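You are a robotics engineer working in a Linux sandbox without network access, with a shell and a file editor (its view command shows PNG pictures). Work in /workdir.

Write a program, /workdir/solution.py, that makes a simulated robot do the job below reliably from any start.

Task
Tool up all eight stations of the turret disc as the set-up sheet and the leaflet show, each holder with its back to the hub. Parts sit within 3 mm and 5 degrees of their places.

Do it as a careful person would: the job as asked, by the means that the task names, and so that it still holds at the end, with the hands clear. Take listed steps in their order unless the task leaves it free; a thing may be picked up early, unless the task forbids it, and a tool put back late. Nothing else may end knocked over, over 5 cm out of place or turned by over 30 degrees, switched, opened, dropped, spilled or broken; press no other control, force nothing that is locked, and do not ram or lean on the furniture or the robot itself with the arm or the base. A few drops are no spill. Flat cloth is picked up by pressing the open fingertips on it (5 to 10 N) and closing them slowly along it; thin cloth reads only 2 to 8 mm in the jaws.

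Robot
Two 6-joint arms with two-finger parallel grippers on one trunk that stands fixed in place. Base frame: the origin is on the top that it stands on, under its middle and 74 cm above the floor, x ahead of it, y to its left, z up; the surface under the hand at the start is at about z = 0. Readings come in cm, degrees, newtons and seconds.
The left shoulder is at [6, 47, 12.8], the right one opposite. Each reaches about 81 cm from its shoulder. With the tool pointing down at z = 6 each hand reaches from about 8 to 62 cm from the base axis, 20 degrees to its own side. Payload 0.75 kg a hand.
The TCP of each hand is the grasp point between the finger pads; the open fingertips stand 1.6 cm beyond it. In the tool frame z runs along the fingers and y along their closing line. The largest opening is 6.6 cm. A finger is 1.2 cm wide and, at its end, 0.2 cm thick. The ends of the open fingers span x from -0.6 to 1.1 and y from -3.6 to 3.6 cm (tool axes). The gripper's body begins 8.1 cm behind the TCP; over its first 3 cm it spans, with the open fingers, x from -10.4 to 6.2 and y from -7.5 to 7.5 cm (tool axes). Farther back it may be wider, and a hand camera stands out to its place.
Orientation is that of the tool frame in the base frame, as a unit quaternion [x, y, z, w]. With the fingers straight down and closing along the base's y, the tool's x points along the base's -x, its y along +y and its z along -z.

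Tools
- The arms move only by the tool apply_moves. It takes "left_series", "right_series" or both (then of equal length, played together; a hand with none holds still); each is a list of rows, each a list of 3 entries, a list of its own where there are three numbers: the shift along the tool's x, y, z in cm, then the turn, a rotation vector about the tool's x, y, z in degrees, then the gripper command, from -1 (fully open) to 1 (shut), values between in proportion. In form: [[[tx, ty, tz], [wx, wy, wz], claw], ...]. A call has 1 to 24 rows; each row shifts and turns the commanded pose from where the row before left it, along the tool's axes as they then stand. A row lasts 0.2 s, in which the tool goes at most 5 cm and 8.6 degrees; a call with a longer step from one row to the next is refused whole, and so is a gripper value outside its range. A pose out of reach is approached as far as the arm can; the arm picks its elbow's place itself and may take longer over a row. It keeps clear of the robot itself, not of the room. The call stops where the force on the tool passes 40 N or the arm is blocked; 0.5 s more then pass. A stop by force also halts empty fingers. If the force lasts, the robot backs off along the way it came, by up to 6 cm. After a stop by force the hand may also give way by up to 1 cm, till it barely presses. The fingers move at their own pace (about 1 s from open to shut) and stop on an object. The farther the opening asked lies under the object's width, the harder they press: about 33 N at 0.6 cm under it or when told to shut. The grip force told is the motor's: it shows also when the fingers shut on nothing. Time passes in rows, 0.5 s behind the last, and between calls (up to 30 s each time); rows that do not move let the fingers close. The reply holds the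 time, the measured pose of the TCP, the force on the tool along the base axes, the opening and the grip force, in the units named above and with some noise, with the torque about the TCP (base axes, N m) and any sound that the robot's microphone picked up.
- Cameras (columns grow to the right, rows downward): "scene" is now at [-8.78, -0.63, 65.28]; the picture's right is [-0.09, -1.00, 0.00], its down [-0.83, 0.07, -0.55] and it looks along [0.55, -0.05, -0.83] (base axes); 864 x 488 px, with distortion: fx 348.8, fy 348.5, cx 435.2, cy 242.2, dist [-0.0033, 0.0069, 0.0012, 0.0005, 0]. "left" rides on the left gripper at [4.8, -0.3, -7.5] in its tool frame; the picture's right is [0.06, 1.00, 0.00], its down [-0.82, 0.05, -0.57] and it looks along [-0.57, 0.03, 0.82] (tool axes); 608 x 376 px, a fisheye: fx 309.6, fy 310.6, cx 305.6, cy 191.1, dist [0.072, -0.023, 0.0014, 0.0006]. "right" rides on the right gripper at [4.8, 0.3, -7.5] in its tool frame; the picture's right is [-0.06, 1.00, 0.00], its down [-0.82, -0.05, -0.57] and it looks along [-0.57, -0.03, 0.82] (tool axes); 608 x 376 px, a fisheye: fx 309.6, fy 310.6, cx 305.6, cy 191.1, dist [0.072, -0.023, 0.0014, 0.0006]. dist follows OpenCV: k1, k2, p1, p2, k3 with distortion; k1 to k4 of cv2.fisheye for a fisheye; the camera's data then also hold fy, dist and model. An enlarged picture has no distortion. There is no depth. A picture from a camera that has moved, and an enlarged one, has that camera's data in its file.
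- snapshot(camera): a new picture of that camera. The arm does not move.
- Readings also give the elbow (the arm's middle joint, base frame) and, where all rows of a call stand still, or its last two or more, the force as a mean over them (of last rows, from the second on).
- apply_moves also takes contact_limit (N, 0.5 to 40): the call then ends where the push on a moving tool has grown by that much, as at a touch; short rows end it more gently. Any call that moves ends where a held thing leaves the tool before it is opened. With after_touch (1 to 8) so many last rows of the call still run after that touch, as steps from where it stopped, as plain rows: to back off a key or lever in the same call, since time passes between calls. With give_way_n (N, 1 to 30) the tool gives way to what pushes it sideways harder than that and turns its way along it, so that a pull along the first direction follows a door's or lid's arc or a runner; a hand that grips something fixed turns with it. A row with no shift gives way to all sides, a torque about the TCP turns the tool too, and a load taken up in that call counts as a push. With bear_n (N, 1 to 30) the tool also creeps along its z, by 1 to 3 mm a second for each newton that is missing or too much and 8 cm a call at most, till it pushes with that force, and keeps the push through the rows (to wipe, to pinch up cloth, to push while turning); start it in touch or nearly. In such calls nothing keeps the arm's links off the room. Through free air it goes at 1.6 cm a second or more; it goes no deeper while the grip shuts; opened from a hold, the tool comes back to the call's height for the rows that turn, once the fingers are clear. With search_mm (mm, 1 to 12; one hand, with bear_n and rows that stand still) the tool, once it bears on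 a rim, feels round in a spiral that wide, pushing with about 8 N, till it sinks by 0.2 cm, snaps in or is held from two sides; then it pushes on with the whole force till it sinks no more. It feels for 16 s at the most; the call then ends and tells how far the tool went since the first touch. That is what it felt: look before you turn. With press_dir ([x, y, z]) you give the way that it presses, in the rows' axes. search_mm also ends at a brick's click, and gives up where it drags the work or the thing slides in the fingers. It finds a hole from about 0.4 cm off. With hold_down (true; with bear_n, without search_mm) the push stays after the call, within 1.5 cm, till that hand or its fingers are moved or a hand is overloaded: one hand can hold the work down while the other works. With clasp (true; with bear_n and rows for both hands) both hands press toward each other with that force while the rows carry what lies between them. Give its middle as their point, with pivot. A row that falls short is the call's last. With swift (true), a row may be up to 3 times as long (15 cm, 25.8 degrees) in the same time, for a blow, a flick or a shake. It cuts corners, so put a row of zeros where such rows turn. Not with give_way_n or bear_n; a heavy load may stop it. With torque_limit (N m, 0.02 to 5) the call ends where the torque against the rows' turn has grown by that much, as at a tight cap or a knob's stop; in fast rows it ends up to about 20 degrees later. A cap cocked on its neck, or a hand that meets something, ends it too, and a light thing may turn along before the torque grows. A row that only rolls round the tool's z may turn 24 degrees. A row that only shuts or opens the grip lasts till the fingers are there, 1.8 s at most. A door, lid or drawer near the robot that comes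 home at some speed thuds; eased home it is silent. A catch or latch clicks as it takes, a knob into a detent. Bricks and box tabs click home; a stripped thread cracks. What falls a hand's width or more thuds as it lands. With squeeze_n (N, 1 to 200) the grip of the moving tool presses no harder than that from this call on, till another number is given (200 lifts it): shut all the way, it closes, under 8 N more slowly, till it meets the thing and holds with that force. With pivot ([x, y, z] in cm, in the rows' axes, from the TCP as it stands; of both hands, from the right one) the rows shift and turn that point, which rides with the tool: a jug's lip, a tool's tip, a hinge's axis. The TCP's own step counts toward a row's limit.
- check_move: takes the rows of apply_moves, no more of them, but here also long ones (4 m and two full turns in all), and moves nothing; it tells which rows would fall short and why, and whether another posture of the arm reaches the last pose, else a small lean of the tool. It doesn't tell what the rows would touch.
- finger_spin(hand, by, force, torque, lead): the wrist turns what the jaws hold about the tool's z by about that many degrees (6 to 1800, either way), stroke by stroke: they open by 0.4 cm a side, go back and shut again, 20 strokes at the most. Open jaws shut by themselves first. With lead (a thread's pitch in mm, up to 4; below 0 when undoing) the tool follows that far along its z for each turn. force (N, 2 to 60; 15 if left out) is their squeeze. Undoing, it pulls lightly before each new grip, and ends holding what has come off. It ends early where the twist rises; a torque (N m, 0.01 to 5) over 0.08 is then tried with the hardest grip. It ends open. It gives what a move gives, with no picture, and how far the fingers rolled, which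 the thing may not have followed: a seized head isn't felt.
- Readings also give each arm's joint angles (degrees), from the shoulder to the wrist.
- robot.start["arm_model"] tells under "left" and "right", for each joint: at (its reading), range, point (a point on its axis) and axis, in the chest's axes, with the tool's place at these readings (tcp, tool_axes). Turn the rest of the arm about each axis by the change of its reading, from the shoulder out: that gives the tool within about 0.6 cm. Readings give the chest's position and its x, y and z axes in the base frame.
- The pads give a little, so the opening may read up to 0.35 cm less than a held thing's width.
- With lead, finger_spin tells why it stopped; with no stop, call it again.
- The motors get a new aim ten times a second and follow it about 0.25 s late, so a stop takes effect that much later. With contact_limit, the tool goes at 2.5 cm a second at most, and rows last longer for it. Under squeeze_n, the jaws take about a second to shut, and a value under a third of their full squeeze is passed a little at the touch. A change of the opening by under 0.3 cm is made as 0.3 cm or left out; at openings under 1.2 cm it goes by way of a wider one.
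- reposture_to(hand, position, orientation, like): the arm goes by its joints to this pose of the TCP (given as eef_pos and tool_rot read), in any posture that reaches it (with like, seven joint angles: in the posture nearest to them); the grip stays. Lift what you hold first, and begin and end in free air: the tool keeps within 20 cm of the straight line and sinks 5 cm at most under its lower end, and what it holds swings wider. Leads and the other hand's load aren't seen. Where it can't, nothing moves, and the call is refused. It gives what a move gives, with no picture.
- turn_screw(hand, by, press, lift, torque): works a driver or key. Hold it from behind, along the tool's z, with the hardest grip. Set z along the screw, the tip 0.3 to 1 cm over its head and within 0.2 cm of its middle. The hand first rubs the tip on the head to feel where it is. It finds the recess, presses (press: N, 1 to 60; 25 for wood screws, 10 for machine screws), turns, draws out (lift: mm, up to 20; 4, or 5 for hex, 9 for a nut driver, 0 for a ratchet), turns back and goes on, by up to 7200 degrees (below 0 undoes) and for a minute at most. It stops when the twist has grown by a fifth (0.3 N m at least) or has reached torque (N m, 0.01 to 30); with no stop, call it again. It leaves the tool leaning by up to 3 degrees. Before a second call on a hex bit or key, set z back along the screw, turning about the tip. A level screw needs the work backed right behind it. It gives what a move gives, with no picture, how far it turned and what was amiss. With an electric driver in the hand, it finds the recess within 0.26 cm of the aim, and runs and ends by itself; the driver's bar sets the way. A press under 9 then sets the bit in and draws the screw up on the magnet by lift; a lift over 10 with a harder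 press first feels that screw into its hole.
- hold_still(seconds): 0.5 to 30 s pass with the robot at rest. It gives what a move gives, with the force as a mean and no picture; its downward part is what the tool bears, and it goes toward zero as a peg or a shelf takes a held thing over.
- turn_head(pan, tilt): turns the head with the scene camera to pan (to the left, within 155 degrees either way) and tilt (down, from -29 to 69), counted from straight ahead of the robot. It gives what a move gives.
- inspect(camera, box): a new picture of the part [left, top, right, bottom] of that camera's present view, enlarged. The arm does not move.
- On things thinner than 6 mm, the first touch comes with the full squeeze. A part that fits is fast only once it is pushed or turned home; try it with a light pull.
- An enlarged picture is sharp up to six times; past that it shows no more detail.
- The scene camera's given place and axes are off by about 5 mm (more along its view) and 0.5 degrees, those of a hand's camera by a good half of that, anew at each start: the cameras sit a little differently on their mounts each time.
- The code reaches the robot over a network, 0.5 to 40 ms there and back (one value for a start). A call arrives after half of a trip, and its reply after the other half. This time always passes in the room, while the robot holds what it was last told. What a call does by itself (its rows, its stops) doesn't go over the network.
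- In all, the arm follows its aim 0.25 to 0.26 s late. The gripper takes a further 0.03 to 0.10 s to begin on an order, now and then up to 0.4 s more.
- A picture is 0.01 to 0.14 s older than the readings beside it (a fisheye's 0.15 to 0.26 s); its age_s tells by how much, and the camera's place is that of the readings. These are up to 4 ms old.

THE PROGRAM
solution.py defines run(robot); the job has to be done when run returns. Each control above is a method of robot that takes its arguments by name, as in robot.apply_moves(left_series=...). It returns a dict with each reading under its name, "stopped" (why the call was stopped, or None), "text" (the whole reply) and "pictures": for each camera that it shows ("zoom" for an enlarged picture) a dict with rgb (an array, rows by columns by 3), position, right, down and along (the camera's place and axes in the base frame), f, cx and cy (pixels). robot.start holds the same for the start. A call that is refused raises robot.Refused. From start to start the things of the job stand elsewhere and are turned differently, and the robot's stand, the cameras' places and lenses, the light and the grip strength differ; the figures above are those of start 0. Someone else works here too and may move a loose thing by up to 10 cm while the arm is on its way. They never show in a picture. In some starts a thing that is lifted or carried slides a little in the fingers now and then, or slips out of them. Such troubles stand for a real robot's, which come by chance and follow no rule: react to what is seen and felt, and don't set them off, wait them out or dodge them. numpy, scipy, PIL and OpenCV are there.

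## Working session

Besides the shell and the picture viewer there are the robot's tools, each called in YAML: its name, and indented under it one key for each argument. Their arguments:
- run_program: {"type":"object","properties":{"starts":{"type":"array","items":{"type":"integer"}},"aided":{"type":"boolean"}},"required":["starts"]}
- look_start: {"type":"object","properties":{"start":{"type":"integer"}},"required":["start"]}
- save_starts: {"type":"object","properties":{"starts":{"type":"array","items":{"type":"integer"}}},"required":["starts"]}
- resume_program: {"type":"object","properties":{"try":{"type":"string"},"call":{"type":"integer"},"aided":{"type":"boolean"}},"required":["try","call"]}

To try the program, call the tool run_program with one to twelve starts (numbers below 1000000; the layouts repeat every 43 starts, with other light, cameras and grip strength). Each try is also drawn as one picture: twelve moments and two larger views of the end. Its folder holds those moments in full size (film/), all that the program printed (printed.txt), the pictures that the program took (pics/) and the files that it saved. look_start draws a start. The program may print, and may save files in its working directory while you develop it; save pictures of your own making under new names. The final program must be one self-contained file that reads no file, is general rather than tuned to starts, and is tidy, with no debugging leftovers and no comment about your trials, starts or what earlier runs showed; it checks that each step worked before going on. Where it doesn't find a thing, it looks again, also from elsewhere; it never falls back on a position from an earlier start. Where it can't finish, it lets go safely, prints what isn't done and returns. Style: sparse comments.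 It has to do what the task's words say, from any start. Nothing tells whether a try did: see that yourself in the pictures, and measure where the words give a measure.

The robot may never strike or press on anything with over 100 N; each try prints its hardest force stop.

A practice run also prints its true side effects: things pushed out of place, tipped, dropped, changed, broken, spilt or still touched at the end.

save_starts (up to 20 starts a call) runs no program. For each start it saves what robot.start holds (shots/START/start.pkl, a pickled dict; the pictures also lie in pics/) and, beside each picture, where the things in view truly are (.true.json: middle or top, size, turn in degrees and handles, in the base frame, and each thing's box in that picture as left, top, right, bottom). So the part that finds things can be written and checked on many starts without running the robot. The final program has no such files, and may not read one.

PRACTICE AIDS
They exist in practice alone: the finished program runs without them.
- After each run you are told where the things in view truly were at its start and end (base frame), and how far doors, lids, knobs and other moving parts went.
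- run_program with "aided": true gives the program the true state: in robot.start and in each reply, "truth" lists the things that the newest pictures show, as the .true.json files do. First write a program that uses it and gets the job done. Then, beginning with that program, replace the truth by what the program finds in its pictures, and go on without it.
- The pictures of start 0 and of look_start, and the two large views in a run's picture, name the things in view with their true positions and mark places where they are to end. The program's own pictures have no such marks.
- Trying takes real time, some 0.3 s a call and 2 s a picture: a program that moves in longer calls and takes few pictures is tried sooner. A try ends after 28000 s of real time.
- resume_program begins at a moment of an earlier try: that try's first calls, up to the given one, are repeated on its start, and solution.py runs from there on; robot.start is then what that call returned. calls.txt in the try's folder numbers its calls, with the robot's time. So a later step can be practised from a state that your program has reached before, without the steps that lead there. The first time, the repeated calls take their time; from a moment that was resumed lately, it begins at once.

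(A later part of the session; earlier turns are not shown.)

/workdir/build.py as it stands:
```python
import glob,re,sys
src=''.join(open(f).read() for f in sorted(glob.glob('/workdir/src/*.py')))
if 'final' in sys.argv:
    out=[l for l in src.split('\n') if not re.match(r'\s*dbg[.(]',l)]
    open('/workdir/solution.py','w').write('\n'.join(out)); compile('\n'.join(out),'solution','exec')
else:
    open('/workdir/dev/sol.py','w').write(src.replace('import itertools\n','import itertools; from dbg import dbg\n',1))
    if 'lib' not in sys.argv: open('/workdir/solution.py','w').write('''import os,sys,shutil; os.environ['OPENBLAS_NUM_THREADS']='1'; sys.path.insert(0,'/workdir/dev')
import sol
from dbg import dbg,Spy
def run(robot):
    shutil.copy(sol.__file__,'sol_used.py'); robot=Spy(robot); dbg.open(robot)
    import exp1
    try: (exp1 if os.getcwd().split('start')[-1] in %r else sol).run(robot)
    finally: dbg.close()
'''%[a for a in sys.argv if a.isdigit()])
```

```bash
cd /workdir; cat src/e_cell.py
```

```text
# ---------------------------------------------------------------- the cell: moving about and finding the fixtures

LOOK_ABOVE_CENTRE = rad(22)
ROOM = 2.0  # kept on the way between places
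FIXTURES = ("disc", "holder rack", "tool rack")
# A fixture's pose as seen from an arm's camera, with the root of that measurement's weight.
Sighting = collections.namedtuple("Sighting", "arm q name seen root")


class Cell:
    def __init__(self, robot):
        self.robot, self.rng = robot, np.random.default_rng(0)
        self.arms = [Arm(robot, "left"), Arm(robot, "right")]
        self.fixed = {"post": Thing(HEAD_POST, pose())}
        self.fixed.update({arm.name: Thing(ARM_BASE, flat(*arm.shoulder[:2], 0)) for arm in self.arms})
        self.unknown = [Thing(block(12, 56, -62, 62, 0, 14), pose()), Thing(block(-2, 12, -35, 35, 0, 9), pose())]
        self.unknown += [Thing(STAND, flat(55, y, 0)) for y in (-42, 0, 42)]
        self.walls = [Thing(WALL, flat(0, y, 0)) for y in (-81, 81)]
        self.parts = [Part(kind) for kind, numbers in STEPS for _ in numbers]
        self.stacks = {number: [] for number in range(1, 9)}
        self.sightings = []

    def other(self, arm):
        return self.arms[arm is self.arms[0]]

    def scene(self, but=()):
        """All that is known to stand on the table."""
        return list(self.fixed.values()) + [p for p in self.parts if p not in but and p.T is not None and not p.arm]

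    def seat(self, number):
        stack = self.stacks[number]
        return stack[-1].T @ stack[-1].kind.mouth if stack else self.fixed["disc"].T @ station(number)

    def open_seats(self):
        return [self.seat(number)[:3, 3] for number, stack in self.stacks.items()
                if not stack or stack[-1].kind.mouth is not None]

    def table_area(self):
        return self.fixed["disc"].T[:3, 3] - 6 * X, (32, 60)

    def on_table(self, P):
        return (np.abs(P - self.fixed["disc"].T[:3, 3])[:, :2] < [38, 62]).all(1)

    def top_at(self, place):
        """The height of what a part would lie on there."""
        tops = [(part, move(part.T, part.shape.skin)[:, 2].max()) for part in self.parts if part.station]
        tops += [(self.fixed[name], top) for name, top in zip(FIXTURES, (DISC_TOP, RACK_TOP, RACK_TOP))]
        return max([top for thing, top in tops if thing.distance([[*place[:2], top - 0.4]])[0] < 0], default=0.0)

    def holes(self, kind):
        """Where such a part's frame lies in each of the racks' holes that take it."""
        holders, tools = self.fixed["holder rack"].T, self.fixed["tool rack"].T
        if kind.is_drill:
            return [move(tools, [x, y, 0.4 + kind.depth]) for x, y, radius in DRILL_HOLES
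                    if 0 < radius - kind.shank < 0.3]
        return [move(T, [x, y, RACK_TOP]) for T, holes in ((holders, HOLDER_HOLES), (tools, TOOL_HOLES))
                for x, y, radius in holes if 0.1 < radius - kind.shank < 0.3]

    def obstacles(self, arm, but=(), alone=False):
        """What the arm has to keep clear of; alone: as if the other arm were away."""
        things, other = self.scene(but) + self.unknown + self.walls, self.other(arm)
        if not alone:
            things += other.bodies()
            if other.load and other.load not in but:
                things.append(Thing(other.load.shape, other.tool() @ inv(other.grip)))
        return things

    # ------------------------------------------------------------ moving

    def route(self, arm, goal, load, room, widening):
        """Postures that lead to the goal, or None. Away from both ends the room kept widens at that rate."""
        start, things, gap = arm.q, self.obstacles(arm), arm.gap
        ends = np.array([start, goal])
        end_room, end_place = arm.clearance(ends, things, gap, load), arm.tool(ends)[:, :3, 3]

        def free(a, b):
            T = arm.tool(np.linspace(a, b, 5))
            sweep = norm(np.diff(move(T, [[0, 0, 4], [-10, 0, -12], [0, 7, -9]]), axis=0), axis=2).max(1).sum()
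            q = np.linspace(a, b, int(sweep / 1.5) + 2)
            for some in (q[2::5], q):
                if len(some):
                    away = norm(arm.tool(some)[:, None, :3, 3] - end_place, axis=2)
                    needed = (np.minimum(0.8 * end_room, end_room - 0.1) + widening * away).min(1).clip(None, room)
                    if (arm.clearance(some, things, gap, load) < needed).any():
                        return False
            return True

        def ways_out(q):
            yield q
            T = arm.tool(q)
            inward = unit((arm.shoulder - T[:3, 3]) * [1, 1, 0])
            for step in (3 * Z, 7 * Z, -6 * T[:3, 2], 7 * Z + 5 * inward, 13 * Z, 12 * Z + 10 * inward,
                         8 * Z - 8 * inward, 20 * Z + 8 * inward):
                via = arm.solve(shift(step) @ T)
                if not np.isnan(via[0]) and np.abs(via - q).max() < 1.2 and free(q, via):
                    yield via

        def length(path):
            return (np.abs(np.diff(path, axis=0)) * [3, 3, 2, 1, 1, 0.7]).max(1).sum()

        if free(start, goal):
            return [goal]
        outs, ins = list(ways_out(start)), list(ways_out(goal))
        for a, b in sorted(itertools.product(outs, ins), key=lambda via: length([start, *via, goal]))[1:30]:
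            if free(a, b):
                return [a, b, goal]
        trees = [[start, q] for q in outs], [[goal, q] for q in ins]
        for side in (0, 1) * 120:
            branch = trees[side][self.rng.integers(len(trees[side]))]
            step = self.rng.normal(size=6) * [0.4, 0.3, 0.3, 0.5, 0.4, 0.8] - [0, 0.3, 0, 0, 0, 0]
            via = (branch[-1] + self.rng.uniform(0.2, 1) * step).clip(*arm.limits.T)
            if free(branch[-1], via):
                trees[side].append(branch + [via])
                rest = min(trees[1 - side], key=lambda path: length([via, *path[::-1]]))
                if free(via, rest[-1]):
                    return (branch + [via] + rest[::-1])[::1 - 2 * side][1:]
        return None

    def travel(self, arm, goal, creep=True):
        """Goes to that posture, if there is a way. creep: a narrow one will do too, taken slowly."""
        load = arm.load and (arm.load.shape, arm.grip)
        for room, widening, speed in [(ROOM, 0.2, 3.0 if load else 4.0)] + creep * [(1.3, 0.03, 1.5)]:
            path = self.route(arm, goal, load, room, widening)
            if path is not None and arm.allowed(path):
                dbg.when(speed < 2 or len(path) > 3, "   narrow way", arm.name, len(path), speed)
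                arm.follow(path, speed)
                return True
        dbg("   no way", arm.name, path is None, deg(arm.q).round(), deg(goal).round())
        return False

    def park(self, arm):
        postures = [rad([waist * arm.side, -38, 105, 0, 75, 0]) for waist in (10, -10, 30)]
        return any(np.abs(q - arm.q).max() < 0.1 for q in postures) or any(self.travel(arm, q) for q in postures)

    def back_off(self, arm):
        """Takes the hand out of a tight place: upward with a load, or else along its fingers."""
        load, T = arm.load and (arm.load.shape, arm.grip), arm.tool()
        if arm.clearance(arm.q[None], self.obstacles(arm), arm.gap, load)[0] < 1:
            arm.line(shift(LIFT * Z if load else -APPROACH * T[:3, 2]) @ T, free=False)

    def ready_to_look(self, arm):
        self.park(self.other(arm))
        arm.jaws(1.0)

    def viewpoints(self, arm, targets, distance, tilt=(0, 40), heading=(-180, 180), count=600):
        """Random postures that look at the targets, with the directions in which they look."""
        targets = np.atleast_2d(targets)[self.rng.integers(len(np.atleast_2d(targets)), size=count)]
        draw = [rad(self.rng.uniform(*limits, count)) for limits in (heading, tilt, (-180, 180))]
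        R = rz(draw[0]) @ ry(np.pi - draw[1]) @ rz(draw[2])
        eye = targets - R[:, :, 2] * self.rng.uniform(*distance, (count, 1))
        q = arm.solve(pose(R @ rx(-LOOK_ABOVE_CENTRE), eye) @ inv(arm.mount))
        ok = ~np.isnan(q[:, 0])
        return q[ok], eye[ok], targets[ok]

    def go_and_look(self, arm, options, cost, radius, but=()):
        """Goes to the cheapest viewpoint that is free and has the target in sight."""
        q, eyes, targets = options
        cost = cost + 0.25 * (np.abs(q - arm.q) * [2, 2, 1.5, 1, 1, 1]).max(1)
        things, load = self.obstacles(arm), arm.load and (arm.load.shape, arm.grip)
        tries = 0
        for i in np.argsort(cost)[:120]:
            if arm.clearance(q[i:i + 1], things, arm.gap, load)[0] < ROOM + 0.3:
                continue
            if any(t.shape.hides(move(inv(t.T), eyes[i]), move(inv(t.T), targets[i:i + 1]))[0]
                   for t in self.scene(but) + self.other(arm).bodies()):
                continue
            if self.travel(arm, q[i], creep=tries > 3):
                return self.look(arm, targets[i], radius)
            tries += 1
            if tries == 6:
                break
        raise Trouble(f"the {arm.name} arm finds no place to look from")

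    def look_closely(self, arm, part, earlier):
        """A view that slants down on the part from another side than the earlier ones."""
        options = self.viewpoints(arm, part.centre, (15, 23), (25, 55), count=1200)
        sides = unit(np.array([view.T[:3, 3] for view in earlier]).reshape(-1, 3) - part.centre)
        alike = (unit(options[1] - part.centre) @ sides.T).max(1, initial=0.7)
        return self.go_and_look(arm, options, 5 * alike + self.rng.uniform(0, 0.3, len(alike)), 9, [part])

    def look(self, arm, target, radius):
        view = arm.look(target, radius)
        view.others = self.other(arm).bodies()
        return view

    # ------------------------------------------------------------ calibrating on the disc and the racks

    def sight(self, view, name, span=0.0, turns=(0,), heights=(0,)):
        """Looks for a fixture near where it is expected, and notes where the camera sees it."""
        thing = self.fixed[name]
        things = [part for part in self.scene() if isinstance(part, Part)]
        starts = [thing.T]
        if span:
            poses = [shift(z * Z) @ thing.T @ pose(rz(rad(a))) for a in turns for z in heights]
            starts = [T for _, T in search([view], thing.shape, poses, grid(span, span, 0.5), things)[:4]]
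        spread = [2, 2, 2, 0.15, 0.15, 0.15] if span else [0.4, 0.4, 0.4, 0.02, 0.02, 0.02]
        reaches = (20, 14, 9, 5, 3, 3) if span else (9, 6, 4, 3)
        fit = max((Fit([view], thing.shape, T, spread, things, view.T, reaches) for T in starts), key=lambda f: f.score)
        dbg("  sight", name, round(fit.score, 2), fit.count, untwist(inv(thing.T) @ fit.T).round(3))
        if fit.score < 0.3 or fit.count < 70:
            return None
        doubt = 4 * np.linalg.inv(fit.information + np.eye(6)) + np.diag(np.square([0.07] * 3 + [0.002] * 3))
        root = np.linalg.cholesky(np.linalg.inv(doubt)).T
        self.sightings.append(Sighting(view.arm, view.q, name, inv(view.T) @ fit.T, root))
        return fit.T

    def calibrate(self):
        """Fits both arms' errors and the fixtures' places to all sightings."""
        names = sorted({s.name for s in self.sightings})
        rows = [[(s.q, names.index(s.name), s.seen, s.root) for s in self.sightings if s.arm is arm]
                for arm in self.arms]
        groups = [[np.array(column) for column in zip(*own)] for own in rows]

        def places(x):
            x = x[42:].reshape(-1, 3)
            return pose(rz(x[:, 2]), x * [1, 1, 0])

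        def misses(x):
            out = [x[:42] / np.tile(Arm.ERROR_SPREAD, 2)]
            for arm, error, group in zip(self.arms, (x[:21], x[21:42]), groups):
                if group:
                    q, which, seen, root = group
                    d = untwist(inv(arm.camera(q, error)) @ places(x)[which] @ inv(seen))
                    r = (root @ d[..., None])[..., 0]
                    out.append((r / (1 + (r * r).sum(1, keepdims=True) / 20) ** 0.25).ravel())
            return np.concatenate(out)

        x = np.concatenate([arm.error for arm in self.arms]
                           + [[*self.fixed[n].T[:2, 3], yaw_of(self.fixed[n].T)] for n in names])
        x = least_squares(misses, x, method="lm", max_nfev=700).x
        self.arms[0].error, self.arms[1].error = x[:21], x[21:42]
        for name, T in zip(names, places(x)):
            self.fixed[name].T = T
        dbg("  cal rms", np.sqrt(np.mean(misses(x)[42:] ** 2)).round(2), x[42:].round(2))

    def face_station_one(self, view):
        """Turns the disc's frame so that its -x lies where the red triangle points."""
        disc = self.fixed["disc"]
        P = grid(1.8, 1.8, 0.1) + HUB_TOP * Z
        sides = np.roll(TRIANGLE, 1, 0) - TRIANGLE
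        inside = (np.cross(sides[:, None], P - TRIANGLE[:, None])[..., 2] > 0).all(0)
        match = []
        for k in range(8):
            c = view.sample(view.log, move(disc.T @ pose(rz(k * np.pi / 4)), P)) / 4000
            match.append(np.corrcoef(c[:, 0] - c[:, 2], inside)[0, 1])
        dbg("  triangle", np.round(match, 2))
        if not max(match) > 0.8:
            return False
        spin = pose(rz(np.argmax(match) * np.pi / 4))
        disc.T = disc.T @ spin
        self.sightings = [s._replace(seen=s.seen @ spin) if s.name == "disc" else s for s in self.sightings]
        return True

    def study_disc(self, arm):
        """Looks at the disc from postures as unlike as can be, which brings out the arm's errors."""
        seen = []
        for _ in range(12):
            first = "disc" not in self.fixed
            target = np.array([34.0, 0, 9]) if first else move(self.fixed["disc"].T, 9 * Z)
            options = self.viewpoints(arm, target, (30, 38) if not seen else (23, 33), (0, 30 if not seen else 45))
            if seen:
                cost = -np.min([norm((options[0] - q) * [2, 2, 1.5, 1.3, 1.3, 0.7], axis=1) for q in seen], 0)
            else:
                cost = 2 * norm(unit(options[1] - target)[:, :2], axis=1)
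            view = self.go_and_look(arm, options, cost, 30 if not seen else 18)
            if first:
                self.fixed["disc"] = Thing(DISC, shift(target * [1, 1, 0]))
            if seen:
                T = self.sight(view, "disc", 6 if len(seen) < 3 else 3, range(-10, 11, 5), (-1.2, 0, 1.2))
            else:
                T = self.sight(view, "disc", 18 if first else 9, range(-20, 21, 5), (-3, -1.5, 0, 1.5, 3))
            if T is None:
                if first:
                    del self.fixed["disc"]
                continue
            if first:
                self.fixed["disc"].T = flat(*T[:2, 3], yaw_of(T))
            seen.append(view.q)
            self.calibrate()
            view.place()
            if len(seen) >= 5 and (arm is self.arms[1] or self.face_station_one(view)):
                return
        raise Trouble("the disc was not found")

    def find_rack(self, arm, name, shape, beside):
        guess = flat(*(self.fixed["disc"].T[:2, 3] + beside), 0)
        for attempt in range(4):
            target = move(guess, 9 * Z)
            options = self.viewpoints(arm, target, (24, 32), (0, 30))
            view = self.go_and_look(arm, options, self.rng.uniform(0, 0.3, len(options[0])), 20 + 3 * attempt)
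            self.fixed[name] = Thing(shape, guess)
            T = self.sight(view, name, 6 + 4 * attempt, range(-10 - 10 * attempt, 11 + 10 * attempt, 5))
            if T is not None:
                self.fixed[name].T = flat(*T[:2, 3], yaw_of(T))
                self.calibrate()
                return view
            del self.fixed[name]
        raise Trouble(f"the {name} was not found")

    def find_stand(self, arm, views):
        """Finds the leaflet's or the sheet's stand behind the rack, by the border of its paper."""
        x, y = self.fixed["disc"].T[:2, 3] + [28, 32 * arm.side]
        poses = [flat(x, y + dy, rad(yaw)) for yaw in range(-20, 21, 2) for dy in range(-16, 17, 8)]
        offsets, things, border = grid(9, 4, 0.5), self.scene(), STAND.marks[::2, :3]
        outward = 1.5 * unit(np.cross(STAND.marks[::2, 3:6], [-26.5, 0, 9.65]))
        outward *= np.sign(((border - border.mean(0)) * outward).sum(1))[:, None]

        def rate(T):
            """The merit, the contrast and the pose of the best offset. Print has edges too, but no table beside it."""
            edges, steps, times = 0, np.zeros((len(offsets), len(border))), np.zeros(len(border))
            for view in views:
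                evidence, count = view.scan(STAND, T, offsets, things)
                seen = view.visible(move(T, border), things)
                for way in (1, -1):
                    beside = move(T, border + way * outward)[seen] + offsets[:, None]
                    steps[:, seen] += way * (view.sample(view.hues, beside) == TABLE)
                edges, times = edges + evidence - 0.15 * count, times + seen
            contrast = (steps / times.clip(1)).sum(1)
            merit = edges + 8 * contrast
            return merit.max(), contrast[merit.argmax()], shift(offsets[merit.argmax()]) @ T

        for attempt in range(3):
            for heading in ((-35, -10), (10, 35)):
                options = self.viewpoints(arm, [50, 30 * arm.side, 15], (36, 46), (45, 70), heading, 1500)
                views.append(self.go_and_look(arm, options, self.rng.uniform(0, 0.2, len(options[0])), 44))
            _, contrast, T = max(map(rate, poses), key=lambda rated: rated[0])
            fit = Fit(views, STAND, T, [1, 1, 0.1, 0.005, 0.005, 0.05], things, reaches=(8, 5, 3))
            dbg("  stand", round(fit.score, 2), fit.count, round(contrast), fit.T[:2, 3], dbg.true("leaflet", "set-up sheet"))
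            if fit.score > 0.22 and contrast > 20 - 6 * attempt:
                self.fixed[arm.name + " stand"] = Thing(STAND, flat(*fit.T[:2, 3], yaw_of(fit.T)))
                return
        raise Trouble("a stand behind the racks was not found")

    def find_stand_anew(self, arm):
        """A falling part can shove a stand."""
        old = self.fixed.pop(arm.name + " stand")
        self.unknown = [old]
        try:
            with contextlib.suppress(Trouble):
                self.ready_to_look(arm)
                self.find_stand(arm, [])
        finally:
            self.unknown = []
            self.fixed.setdefault(arm.name + " stand", old)

    def learn_table_tone(self, arm, views):
        P = self.table_spots() * [1, 1, 0] + 0.1 * Z
        arm.table_tone = np.median(np.vstack([view.sample(view.tones(), P[view.visible(P, self.scene())])
                                              for view in views]), 0)

    def table_spots(self):
        """Points a little above the table and the fixtures, where a part may lie."""
        P = grid(27, 60, 3) + [29, 0, 2]
        for name, top in (("disc", HUB_TOP), ("holder rack", RACK_TOP), ("tool rack", RACK_TOP)):
            if name in self.fixed:
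                P[self.fixed[name].distance(P * [1, 1, 0] + 3.2 * Z) < 0, 2] = top + 2
        for thing in self.fixed.values():
            P = P[thing.distance(P) > 0.8]
        return P

    def survey(self, arm, spots, views, most=9):
        """Adds views until each of the spots has been seen well twice."""
        def well(eyes):
            rays = spots - eyes[:, None]
            return (norm(rays, axis=2) < 44) & (unit(rays)[..., 2] < -0.55)

        def seen_in(view):
            return well(view.T[None, :3, 3])[0] & view.visible(spots, self.scene())

        times = sum((seen_in(view) * 1 for view in views), np.zeros(len(spots)))
        for _ in range(most):
            want = np.choose(times.clip(0, 2).astype(int), [3, 1, 0])
            if not want.any():
                break
            _, eyes, targets = options = self.viewpoints(arm, spots[want > 0], (27, 36), (0, 42), count=1200)
            ahead = (unit(spots - eyes[:, None]) * unit(targets - eyes)[:, None]).sum(2) > np.cos(rad(27))
            gain = (ahead & well(eyes)) @ want
            if not len(gain) or gain.max() < 5:
                break
            try:
                view = self.go_and_look(arm, options, -2 * gain / gain.max(), 22)
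            except Trouble:
                break
            views.append(view)
            times += seen_in(view)
            dbg("  survey", arm.name, gain.max(), np.bincount(times.clip(0, 2).astype(int)))
            for name in FIXTURES:
                if name in self.fixed and view.visible(move(self.fixed[name].T, [[0, 0, 8]]))[0]:
                    self.sight(view, name, 1.5)

    def set_up(self):
        """Calibrates both arms, finds the fixtures and returns views of the whole table."""
        for arm in self.arms:
            arm.sync()
            arm.jaws(1.0)
        self.park(self.arms[1])
        views = {}
        for arm, rack in zip(self.arms, (("holder rack", HOLDER_RACK, (-2, 29)), ("tool rack", TOOL_RACK, (-3, -31)))):
            self.study_disc(arm)
            self.walls = [Thing(WALL, flat(0, self.fixed["disc"].T[1, 3] + y, 0)) for y in (-91, 91)]
            views[arm], spots = [self.find_rack(arm, *rack)], self.table_spots()
            self.survey(arm, spots[spots[:, 1] * arm.side >= 0], views[arm])
            self.park(arm)
        self.calibrate()
        for arm, own in views.items():
            for view in own:
                view.place()
            self.learn_table_tone(arm, own)
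            self.find_stand(arm, list(own))
            self.park(arm)
        self.unknown = []
        return sum(views.values(), [])
```

```bash
cd /workdir; cat src/g_planner.py src/z_run.py
```

```text
# ---------------------------------------------------------------- choosing grasps

HOVER = 1.5  # of a shank's end over its hole
TIGHT = 0.12  # the least room for a hand at a part
PASSING_COST, PARKING_COST, NO_PLAN = 3.0, 4.0, 100.0
SKEWS = [pose(rx(rad(a)) @ rz(rad(b))) for a in (0, -14, 14) for b in (0, -18, 18)]

# A part at T in the arm's grip, which is that one of its kind's grasps. The hand comes with that opening, and
# turned from the grip by the skew: the closing jaws then square the part up. It leaves by the way out.
Hold = collections.namedtuple("Hold", "cost arm number grip width T opening skew way_out",
                              defaults=(None, None, SKEWS[0], None))
Meeting = collections.namedtuple("Meeting", "q hold")
# From the first hold the part goes to the meeting, if there is one, or else into one of the goal's places.
Plan = collections.namedtuple("Plan", "cost first meeting goal")


def strain(arm, q, weight):
    """The cost of postures: near a limit, a stretched elbow, a straight wrist, a hard-worked shoulder; inf for NaN."""
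    spare = np.minimum(q - arm.limits[:, 0], arm.limits[:, 1] - q).min(-1)
    effort = (gravity(q) + gravity(q, 0, 0, 1.45 * weight, HAND))[..., 1]
    cost = (((rad(55) - q[..., 2]).clip(0) / rad(25)) ** 2 + ((rad(32) - q[..., 4]).clip(0) / rad(20)) ** 2
            + ((rad(5) - spare).clip(0) / rad(4)) ** 2 + 0.6 * (effort - 11.5).clip(0) ** 2
            + 8 * (effort - 13).clip(0) ** 2)
    for failed in arm.failed:
        cost = cost + 4 * (np.abs(q - failed).max(-1) < rad(6))
    return np.where((spare > rad(0.7)) & (effort < 14), cost, np.inf)


def access(arm, kind, poses, grasps, things, way_out, spares, tight=TIGHT):
    """The cost of each grasp on a part at each of the poses, from free air and back; and the opening to use."""
    tools = poses[:, None] @ grasps.grips
    lean = np.arccos(-tools[..., 2, 2].clip(-1, 1))
    costs, openings = np.full(lean.shape, np.inf), np.zeros(lean.shape)
    i, j = np.nonzero((lean < rad(80)) & np.isfinite(grasps.costs))
    tools, widths, weight = tools[i, j], grasps.widths[j], kind.weight
    q, back, out = (arm.solve(T) for T in (tools, tools @ kind.backed(grasps.grips)[j], shift(way_out) @ tools))
    sight = np.arccos(unit(tools[:, :3, :3] @ arm.mount[:3, 3])[:, 2])
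    cost = (grasps.costs[j] + strain(arm, q, weight) + 0.3 * (strain(arm, back, 0) + strain(arm, out, weight))
            + 0.5 * (lean[i, j] / rad(45)) ** 2 + 0.3 * (sight / rad(60)) ** 2)
    smooth = np.isfinite(cost) & (np.maximum(np.abs(back - q), np.abs(out - q)).max(-1) < 0.6)
    for width, spare in itertools.product(set(widths), spares):
        k = np.nonzero(smooth & (widths == width) & (costs[i, j] > cost + 0.6))[0]
        room = np.full(len(k), FAR)
        for goal, share, gap in ((q, 0, width + spare), (back, 0.4, width + spare), (back, 1, width + spare),
                                 (out, 0.4, width), (out, 1, width)):
            if len(k):
                room = np.minimum(room, arm.clearance(q[k] + share * (goal - q)[k], things, gap))
                k, room = k[room > tight], room[room > tight]
        total = cost[k] + 2.5 * (0.9 - room).clip(0) + 15 * (0.25 - room).clip(0) + 0.7 * (spares[0] - spare)
        better = total < costs[i[k], j[k]]
        k = k[better]
        costs[i[k], j[k]], openings[i[k], j[k]] = total[better], width + spare
    return costs, openings


@functools.lru_cache(None)
def skewed_grasps(kind):
    """The grasps with the hand turned by each skew but the first; inf where the open fingers would meet the part."""
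    grips, widths, costs = kind.grasps
    found = []
    for skew in SKEWS[1:]:
        room = np.zeros(len(grips))
        for width in set(widths):
            alike = widths == width
            room[alike] = clearance(gripper_shape(width + WIDE), grips[alike] @ skew, kind.shape, pose())
        found.append(Grasps(grips @ skew, widths, np.where(room > 0.2, costs + 2.5, np.inf)))
    return found


def blindness(arm, kind, grips):
    """The cost of grips from which the hand's camera sees a round part end-on, or the hole under a part not at all."""
    seen = inv(grips @ arm.mount)
    ray = unit(move(seen, -(kind.depth + HOVER) * Z))
    end_on = rad(26) - np.arccos(np.abs((ray * seen[:, :3, 2]).sum(1)))
    aside = np.abs(np.arctan2(ray[:, 1], ray[:, 2])) - rad(27)
    cost = (kind.is_round + kind.is_drill) * (end_on.clip(0) / rad(14)) ** 2 + (aside.clip(0) / rad(8)) ** 2
    return cost.clip(0, 6)


class Goal:
    """Places into which a part may be put, and what each grasp costs there. station: None away from the disc."""

    def __init__(self, cell, part, places, station=None):
        self.cell, self.part, self.station = cell, part, station
        self.poses = (np.reshape(places, (-1, 1, 4, 4)) @ part.kind.spins).reshape(-1, 4, 4)
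        self.onward = np.zeros(len(self.poses))

    def costs(self):
        return {arm: self.access(arm, self.poses, self.part.kind.grasps) for arm in self.cell.arms}

    def access(self, arm, poses, grasps, tight=TIGHT):
        kind, things = self.part.kind, self.cell.obstacles(arm, [self.part], alone=True)
        way_out = (kind.depth + HOVER) * Z
        costs, _ = access(arm, kind, shift(0.25 * Z) @ poses, grasps, things, way_out, (NARROW,), tight)
        return costs + blindness(arm, kind, grasps.grips)

    def as_held(self, arm, poses):
        return self.access(arm, poses, Grasps(arm.grip[None], np.array([arm.width]), np.zeros(1)), 0.05)[:, 0]

    def to_go(self):
        return {arm: (costs + self.onward[:, None]).min(0, initial=np.inf) for arm, costs in self.costs.items()}

    def best_for(self, arm):
        """The cost and the pose of the best place for the part as that arm holds it."""
        costs = self.as_held(arm, self.poses) + self.onward
        return (costs.min(), self.poses[costs.argmin()]) if len(costs) else (np.inf, None)

    def leading_to(self, goal):
        """Counts these places as stops on the way to the other goal."""
        to_go, spins = goal.to_go(), len(self.part.kind.spins)
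        onward = np.min([(costs + to_go[arm]).min(1) for arm, costs in self.costs.items()], 0)
        self.onward = PARKING_COST + onward.reshape(-1, spins).min(1).repeat(spins)
        return self


class Planner:
    def __init__(self, cell):
        self.cell = cell

    def ways_out(self, part):
        """The steps that lift the part: straight up unless something hangs over it, and two that slant to most room."""
        things = self.cell.scene([part])
        ways = np.vstack([Z] + [unit(Z + slope * rz(rad(range(0, 360, 30)))[..., 0]) for slope in (0.5, 1.2, 3)])
        poses = shift(ways[:, None] * np.linspace(0, LIFT, 8)[:, None]) @ part.T
        room = np.min([clearance(part.shape, poses.reshape(-1, 4, 4), t.shape, t.T) for t in things], 0).reshape(-1, 8)
        if room[0, 0] < -0.7:
            return [LIFT * Z]
        margin = (room[:, 1:].min(1) - min(0.25, room[0, 0] - 0.1)).clip(None, 0)
        return LIFT * ways[[margin.argmax(), *np.argsort(-room.mean(1) - ways[:, 2] - 10 * margin)[:2]]]

    def picks(self, part, also=()):
        """The holds that can be had on the part, the cheapest first; skewed ones too, where none is easy."""
        if part.arm:
            return [Hold(0, part.arm, None, part.arm.grip, part.arm.width)]
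        kind, P = part.kind, move(part.T, part.shape.skin)
        sunk = [top - P[:, 2].min() for top in (0, self.cell.top_at(part.centre))]  # seen a little too low
        poses = shift(max([0] + [depth for depth in sunk if depth < 0.8]) * Z) @ part.T @ kind.spins

        def holds_with(grasps, skew, spares):
            for arm in self.cell.arms:
                things = self.cell.obstacles(arm, [part], alone=True) + list(also)
                costs, openings = access(arm, kind, poses, grasps, things, way_out, spares)
                for j, (i, grip, width) in enumerate(zip(costs.argmin(0), kind.grasps.grips, grasps.widths)):
                    if costs[i, j] < np.inf:
                        yield Hold(costs[i, j], arm, j, grip, width, poses[i], openings[i, j], skew, way_out)

        for way_out in self.ways_out(part):
            holds = list(holds_with(kind.grasps, SKEWS[0], (WIDE, NARROW)))
            if not any(hold.cost < 4.5 for hold in holds):
                for grasps, skew in zip(skewed_grasps(kind), SKEWS[1:]):
                    holds += holds_with(grasps, skew, (WIDE,))
            if holds:
                break
        return sorted(holds, key=lambda hold: hold.cost)[:150]

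    def hemmed_in(self, part):
        """Whether the holders that are yet to go in before this part would keep the hands from it."""
        disc, kinds = self.cell.fixed["disc"].T, [kind for kind, _ in STEPS]
        coming = [Thing(kind.shape, disc @ station(number)) for kind, numbers in STEPS[:2] for number in numbers
                  if not self.cell.stacks[number] and kinds.index(kind) <= kinds.index(part.kind)]
        if not any(norm(thing.T[:3, 3] - part.centre) < 15 for thing in coming):
            return False
        now, later = (min([hold.cost for hold in self.picks(part, also)], default=NO_PLAN) for also in ([], coming))
        return later > now + 3

    def parking(self, part):
        """The racks' free holes that take the part."""
        others = [p for p in self.cell.parts if p is not part and p.T is not None and not p.arm]
        yaws = range(0, 360, 360 if part.kind.is_round else 30)
        places = np.array([pose(rz(rad(yaw)), hole) for hole in self.cell.holes(part.kind) for yaw in yaws])
        room = np.min([clearance(part.shape, places, p.shape, p.T) for p in others], 0)
        return Goal(self.cell, part, places[room > 0.8])

    def bare_spot(self, arm):
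        """Where the hand, pointing down, can lay its load on the table however that hangs; and a pose over that."""
        reach = norm(move(inv(arm.grip), arm.load.shape.skin), axis=1).max()
        spots = grid(15, 48, 3) + self.cell.table_area()[0] + 1.9 * Z
        room = np.min([t.distance(spots, 20) for t in self.cell.scene()], 0)
        low = pose(rz(rad(np.arange(0, 360, 45)))[:, None] @ ry(np.pi), spots)
        high = shift((max(reach, 2 * arm.load.shape.radius) + 0.5) * Z) @ low
        q = arm.solve(low)
        cost = (strain(arm, q, 7) + strain(arm, arm.solve(high), 7) + (reach + 4 - room).clip(0)
                + q[..., 0] ** 2 + 0.1 * np.abs(q[..., 5] - arm.q[5]))
        i = np.unravel_index(np.nanargmin(cost), cost.shape)
        return low[i], high[i]

    @staticmethod
    def partners(kind, grip, width, wanted):
        """The wanted grasps that another hand can take beside this one: their numbers, grips and room."""
        found = []
        for other in set(kind.grasps.widths[wanted]):
            numbers = np.nonzero(wanted & (kind.grasps.widths == other))[0]
            grips = (kind.spins[::2, None] @ kind.grasps.grips[numbers]).reshape(-1, 4, 4)
            numbers = np.tile(numbers, len(kind.spins[::2]))
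            room = np.where(grips[:, :3, 2] @ grip[:3, 2] < 0.5, FAR, 0)
            for back in (0, 2):
                for coming, going, gap, own_gap in ((back, 0, other + MEDIUM, width), (0, back, other, width + NARROW)):
                    ok = room > 0.35
                    room[ok] = np.minimum(room[ok], clearance(gripper_shape(gap), grips[ok] @ shift(-coming * Z),
                                                              gripper_shape(own_gap), grip @ shift(-going * Z)))
            found += [entry for entry in zip(numbers, grips, room) if entry[2] > 0.35]
        return found

    @functools.lru_cache(None)
    def meeting_places(self, arm):
        rng, count = self.cell.rng, 12000
        places = rng.uniform([12, -16, 11], [38, 16, 26], (count, 3))
        tools = pose(Rotation.from_quat(rng.normal(size=(count, 4))).as_matrix(), places)
        q = arm.solve(tools)
        over_disc = (15 - norm(places[:, :2] - self.cell.fixed["disc"].T[:2, 3], axis=1)).clip(0, 5)
        cost = strain(arm, q, 7) + 0.06 * (places[:, 2] - 11) + 0.08 * over_disc
        q, cost = q[cost < 2], cost[cost < 2]
        free = arm.clearance(q, self.cell.obstacles(arm, alone=True), 4.0) > ROOM
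        return q[free], cost[free]

    def offers(self, kind, hold):
        """Postures in which the hold's arm may offer the part, the part's poses there, and the costs.

        Its weight is not to turn the part in the fingers, there or on the way.
        """
        arm = hold.arm
        q, cost = self.meeting_places(arm)
        start = arm.q if hold.T is None else arm.solve(hold.T @ hold.grip @ hold.skew)
        tools = arm.tool(start + np.linspace(0, 1, 5)[:, None, None] * (q - start))
        torque = kind.weight / 100 * np.abs(np.cross(move(inv(hold.grip), kind.balance), tools[..., 2, :3])[..., 1])
        excess = (torque[-1] - 0.06).clip(0) + (torque.max(0) - torque[0].clip(0.06)).clip(0)
        return q, tools[-1] @ inv(hold.grip), cost + (30 if kind.is_by_shank(hold.width) else 10) * excess

    def meeting(self, kind, hold, offers, number, grip):
        """The best of the offers for the other arm to take the part with that grip."""
        giver, taker, width = hold.arm, self.cell.other(hold.arm), kind.grasps.widths[number]
        q, parts, cost = offers
        at, back = taker.solve(parts @ grip), taker.solve(parts @ grip @ kind.backed(grip))
        cost = cost + strain(taker, at, 7) + 0.3 * strain(taker, back, 0)
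        cost = np.where(np.abs(at - back).max(1) < 0.5, cost, np.inf)
        for i in np.argsort(cost)[:12]:
            if cost[i] > 4:
                break
            away = giver.solve(giver.tool(q[i]) @ kind.backed(hold.grip))
            if not np.abs(away - q[i]).max() < 0.5:
                continue
            rooms = (giver.clearance(np.array([q[i], away]), self.cell.obstacles(giver, alone=True), hold.width,
                                     (kind.shape, hold.grip)),
                     taker.clearance(np.array([at[i], back[i]]),
                                     self.cell.obstacles(taker, alone=True) + giver.bodies(q[i])[1:], width + MEDIUM))
            if np.min(rooms) > ROOM:
                return Meeting(q[i], Hold(cost[i], taker, number, grip, width, parts[i], width + MEDIUM))
        return None

    def by_passing(self, kind, holds, to_go, best):
        """The best plan, or a cheaper one whose second step passes the part to the other hand."""
        for hold in holds:
            rest = hold.cost + PASSING_COST + to_go[self.cell.other(hold.arm)]
            options = [(rest[number] + 2 * max(0, 1 - room), number, grip) for number, grip, room
                       in self.partners(kind, hold.grip, hold.width, rest < best.cost - 0.6)]
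            offers = options and self.offers(kind, hold)
            for cost, number, grip in sorted(options, key=lambda option: option[0])[:8]:
                meeting = self.meeting(kind, hold, offers, number, grip) if cost < best.cost - 0.6 else None
                if meeting and cost + meeting.hold.cost < best.cost:
                    best = Plan(cost + meeting.hold.cost, hold, meeting, None)
        return best

    def by_passing_twice(self, kind, holds, to_go, best):
        before = {}
        for arm, costs in to_go.items():
            least = before[self.cell.other(arm)] = np.full(len(costs), np.inf)
            for last in np.argsort(costs)[:6]:
                cost = costs[last] + PASSING_COST + 1 + kind.grasps.costs
                grip, width = kind.grasps.grips[last], kind.grasps.widths[last]
                for number, _, room in self.partners(kind, grip, width, cost < least):
                    least[number] = min(least[number], cost[number] + 2 * max(0, 1 - room))
        return self.by_passing(kind, holds[:20], before, best)

    def toward(self, part, holds, goal, best):
        to_go = goal.to_go()
        for hold in holds:
            cost = goal.best_for(hold.arm)[0] if part.arm else hold.cost + to_go[hold.arm][hold.number]
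            if cost < best.cost:
                best = Plan(cost, hold, None, goal)
        return self.by_passing(part.kind, holds, to_go, best)

    def plan(self, part, holds, goal):
        """How to get the part from one of the holds to the goal: directly, from hand to hand, or by way of a rack."""
        best = self.toward(part, holds, goal, Plan(NO_PLAN, None, None, None))
        if holds and best.cost > 3 * PASSING_COST:
            best = self.by_passing_twice(part.kind, holds, goal.to_go(), best)
        if holds and best.cost > 3 * PARKING_COST and goal.station:
            best = self.toward(part, holds, self.parking(part).leading_to(goal), best)
        return best

    def choose(self, parts, seats):
        """The part and the station to deal with first, in the cheapest allotment of the parts to the seats."""
        holds = {part: self.picks(part) for part in parts}
        goals = {number: Goal(self.cell, parts[0], seat, number) for number, seat in seats.items()}
        costs = {(part, number): self.plan(part, holds[part], goals[number]).cost for part in parts for number in seats}
        dbg("  costs", list(seats), [[round(float(costs[p, n]), 1) for n in seats] for p in parts])
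        pairs = min((list(zip(parts, numbers)) for numbers in itertools.permutations(seats, len(parts))),
                    key=lambda pairs: sum(map(costs.get, pairs)))
        return min(pairs, key=lambda pair: (not pair[0].arm, costs[pair]))


def run(robot):
    cv2.setNumThreads(1)
    Job(robot).run()
```

```bash
cd /workdir; python3 build.py; cat solution.py; cat tmp/sm; cat tmp/lg
```

```text
import os,sys,shutil; os.environ['OPENBLAS_NUM_THREADS']='1'; sys.path.insert(0,'/workdir/dev')
import sol
from dbg import dbg,Spy
def run(robot):
    shutil.copy(sol.__file__,'sol_used.py'); robot=Spy(robot); dbg.open(robot)
    import exp1
    try: (exp1 if os.getcwd().split('start')[-1] in [] else sol).run(robot)
    finally: dbg.close()
#!/bin/bash
# summary of a batch
for d in /workdir/runs/$1_start*; do r=$(basename $d); echo "== $r $(tail -1 $d/printed.txt | cut -c1-100)"; /workdir/tmp/lg $r 'TROUBLE\|narrow way\|no way\|no line\|end:\|push (0\.\|push (-\|push (0, -\|push (0, 0\.\|push (0, 0) [1-9]\|push (0, 0) 0\.[3-9]' 150 | head -${2:-14}; done
#!/bin/bash
grep "${2:-PLAN\|TROUBLE\|STOP\|push\|  seat\|grip\|in hole\|see [lho][oef][olf]\|no way\|no line\|check_move}" /workdir/runs/$1/log.txt | sed 's/  */ /g; s/\[ /[/g; s/ \]/]/g; s/black holder/BLK/; s/silver holder/SLV/; s/leaning/ln/; s/turned/yaw/' | cut -c1-${3:-170}
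```

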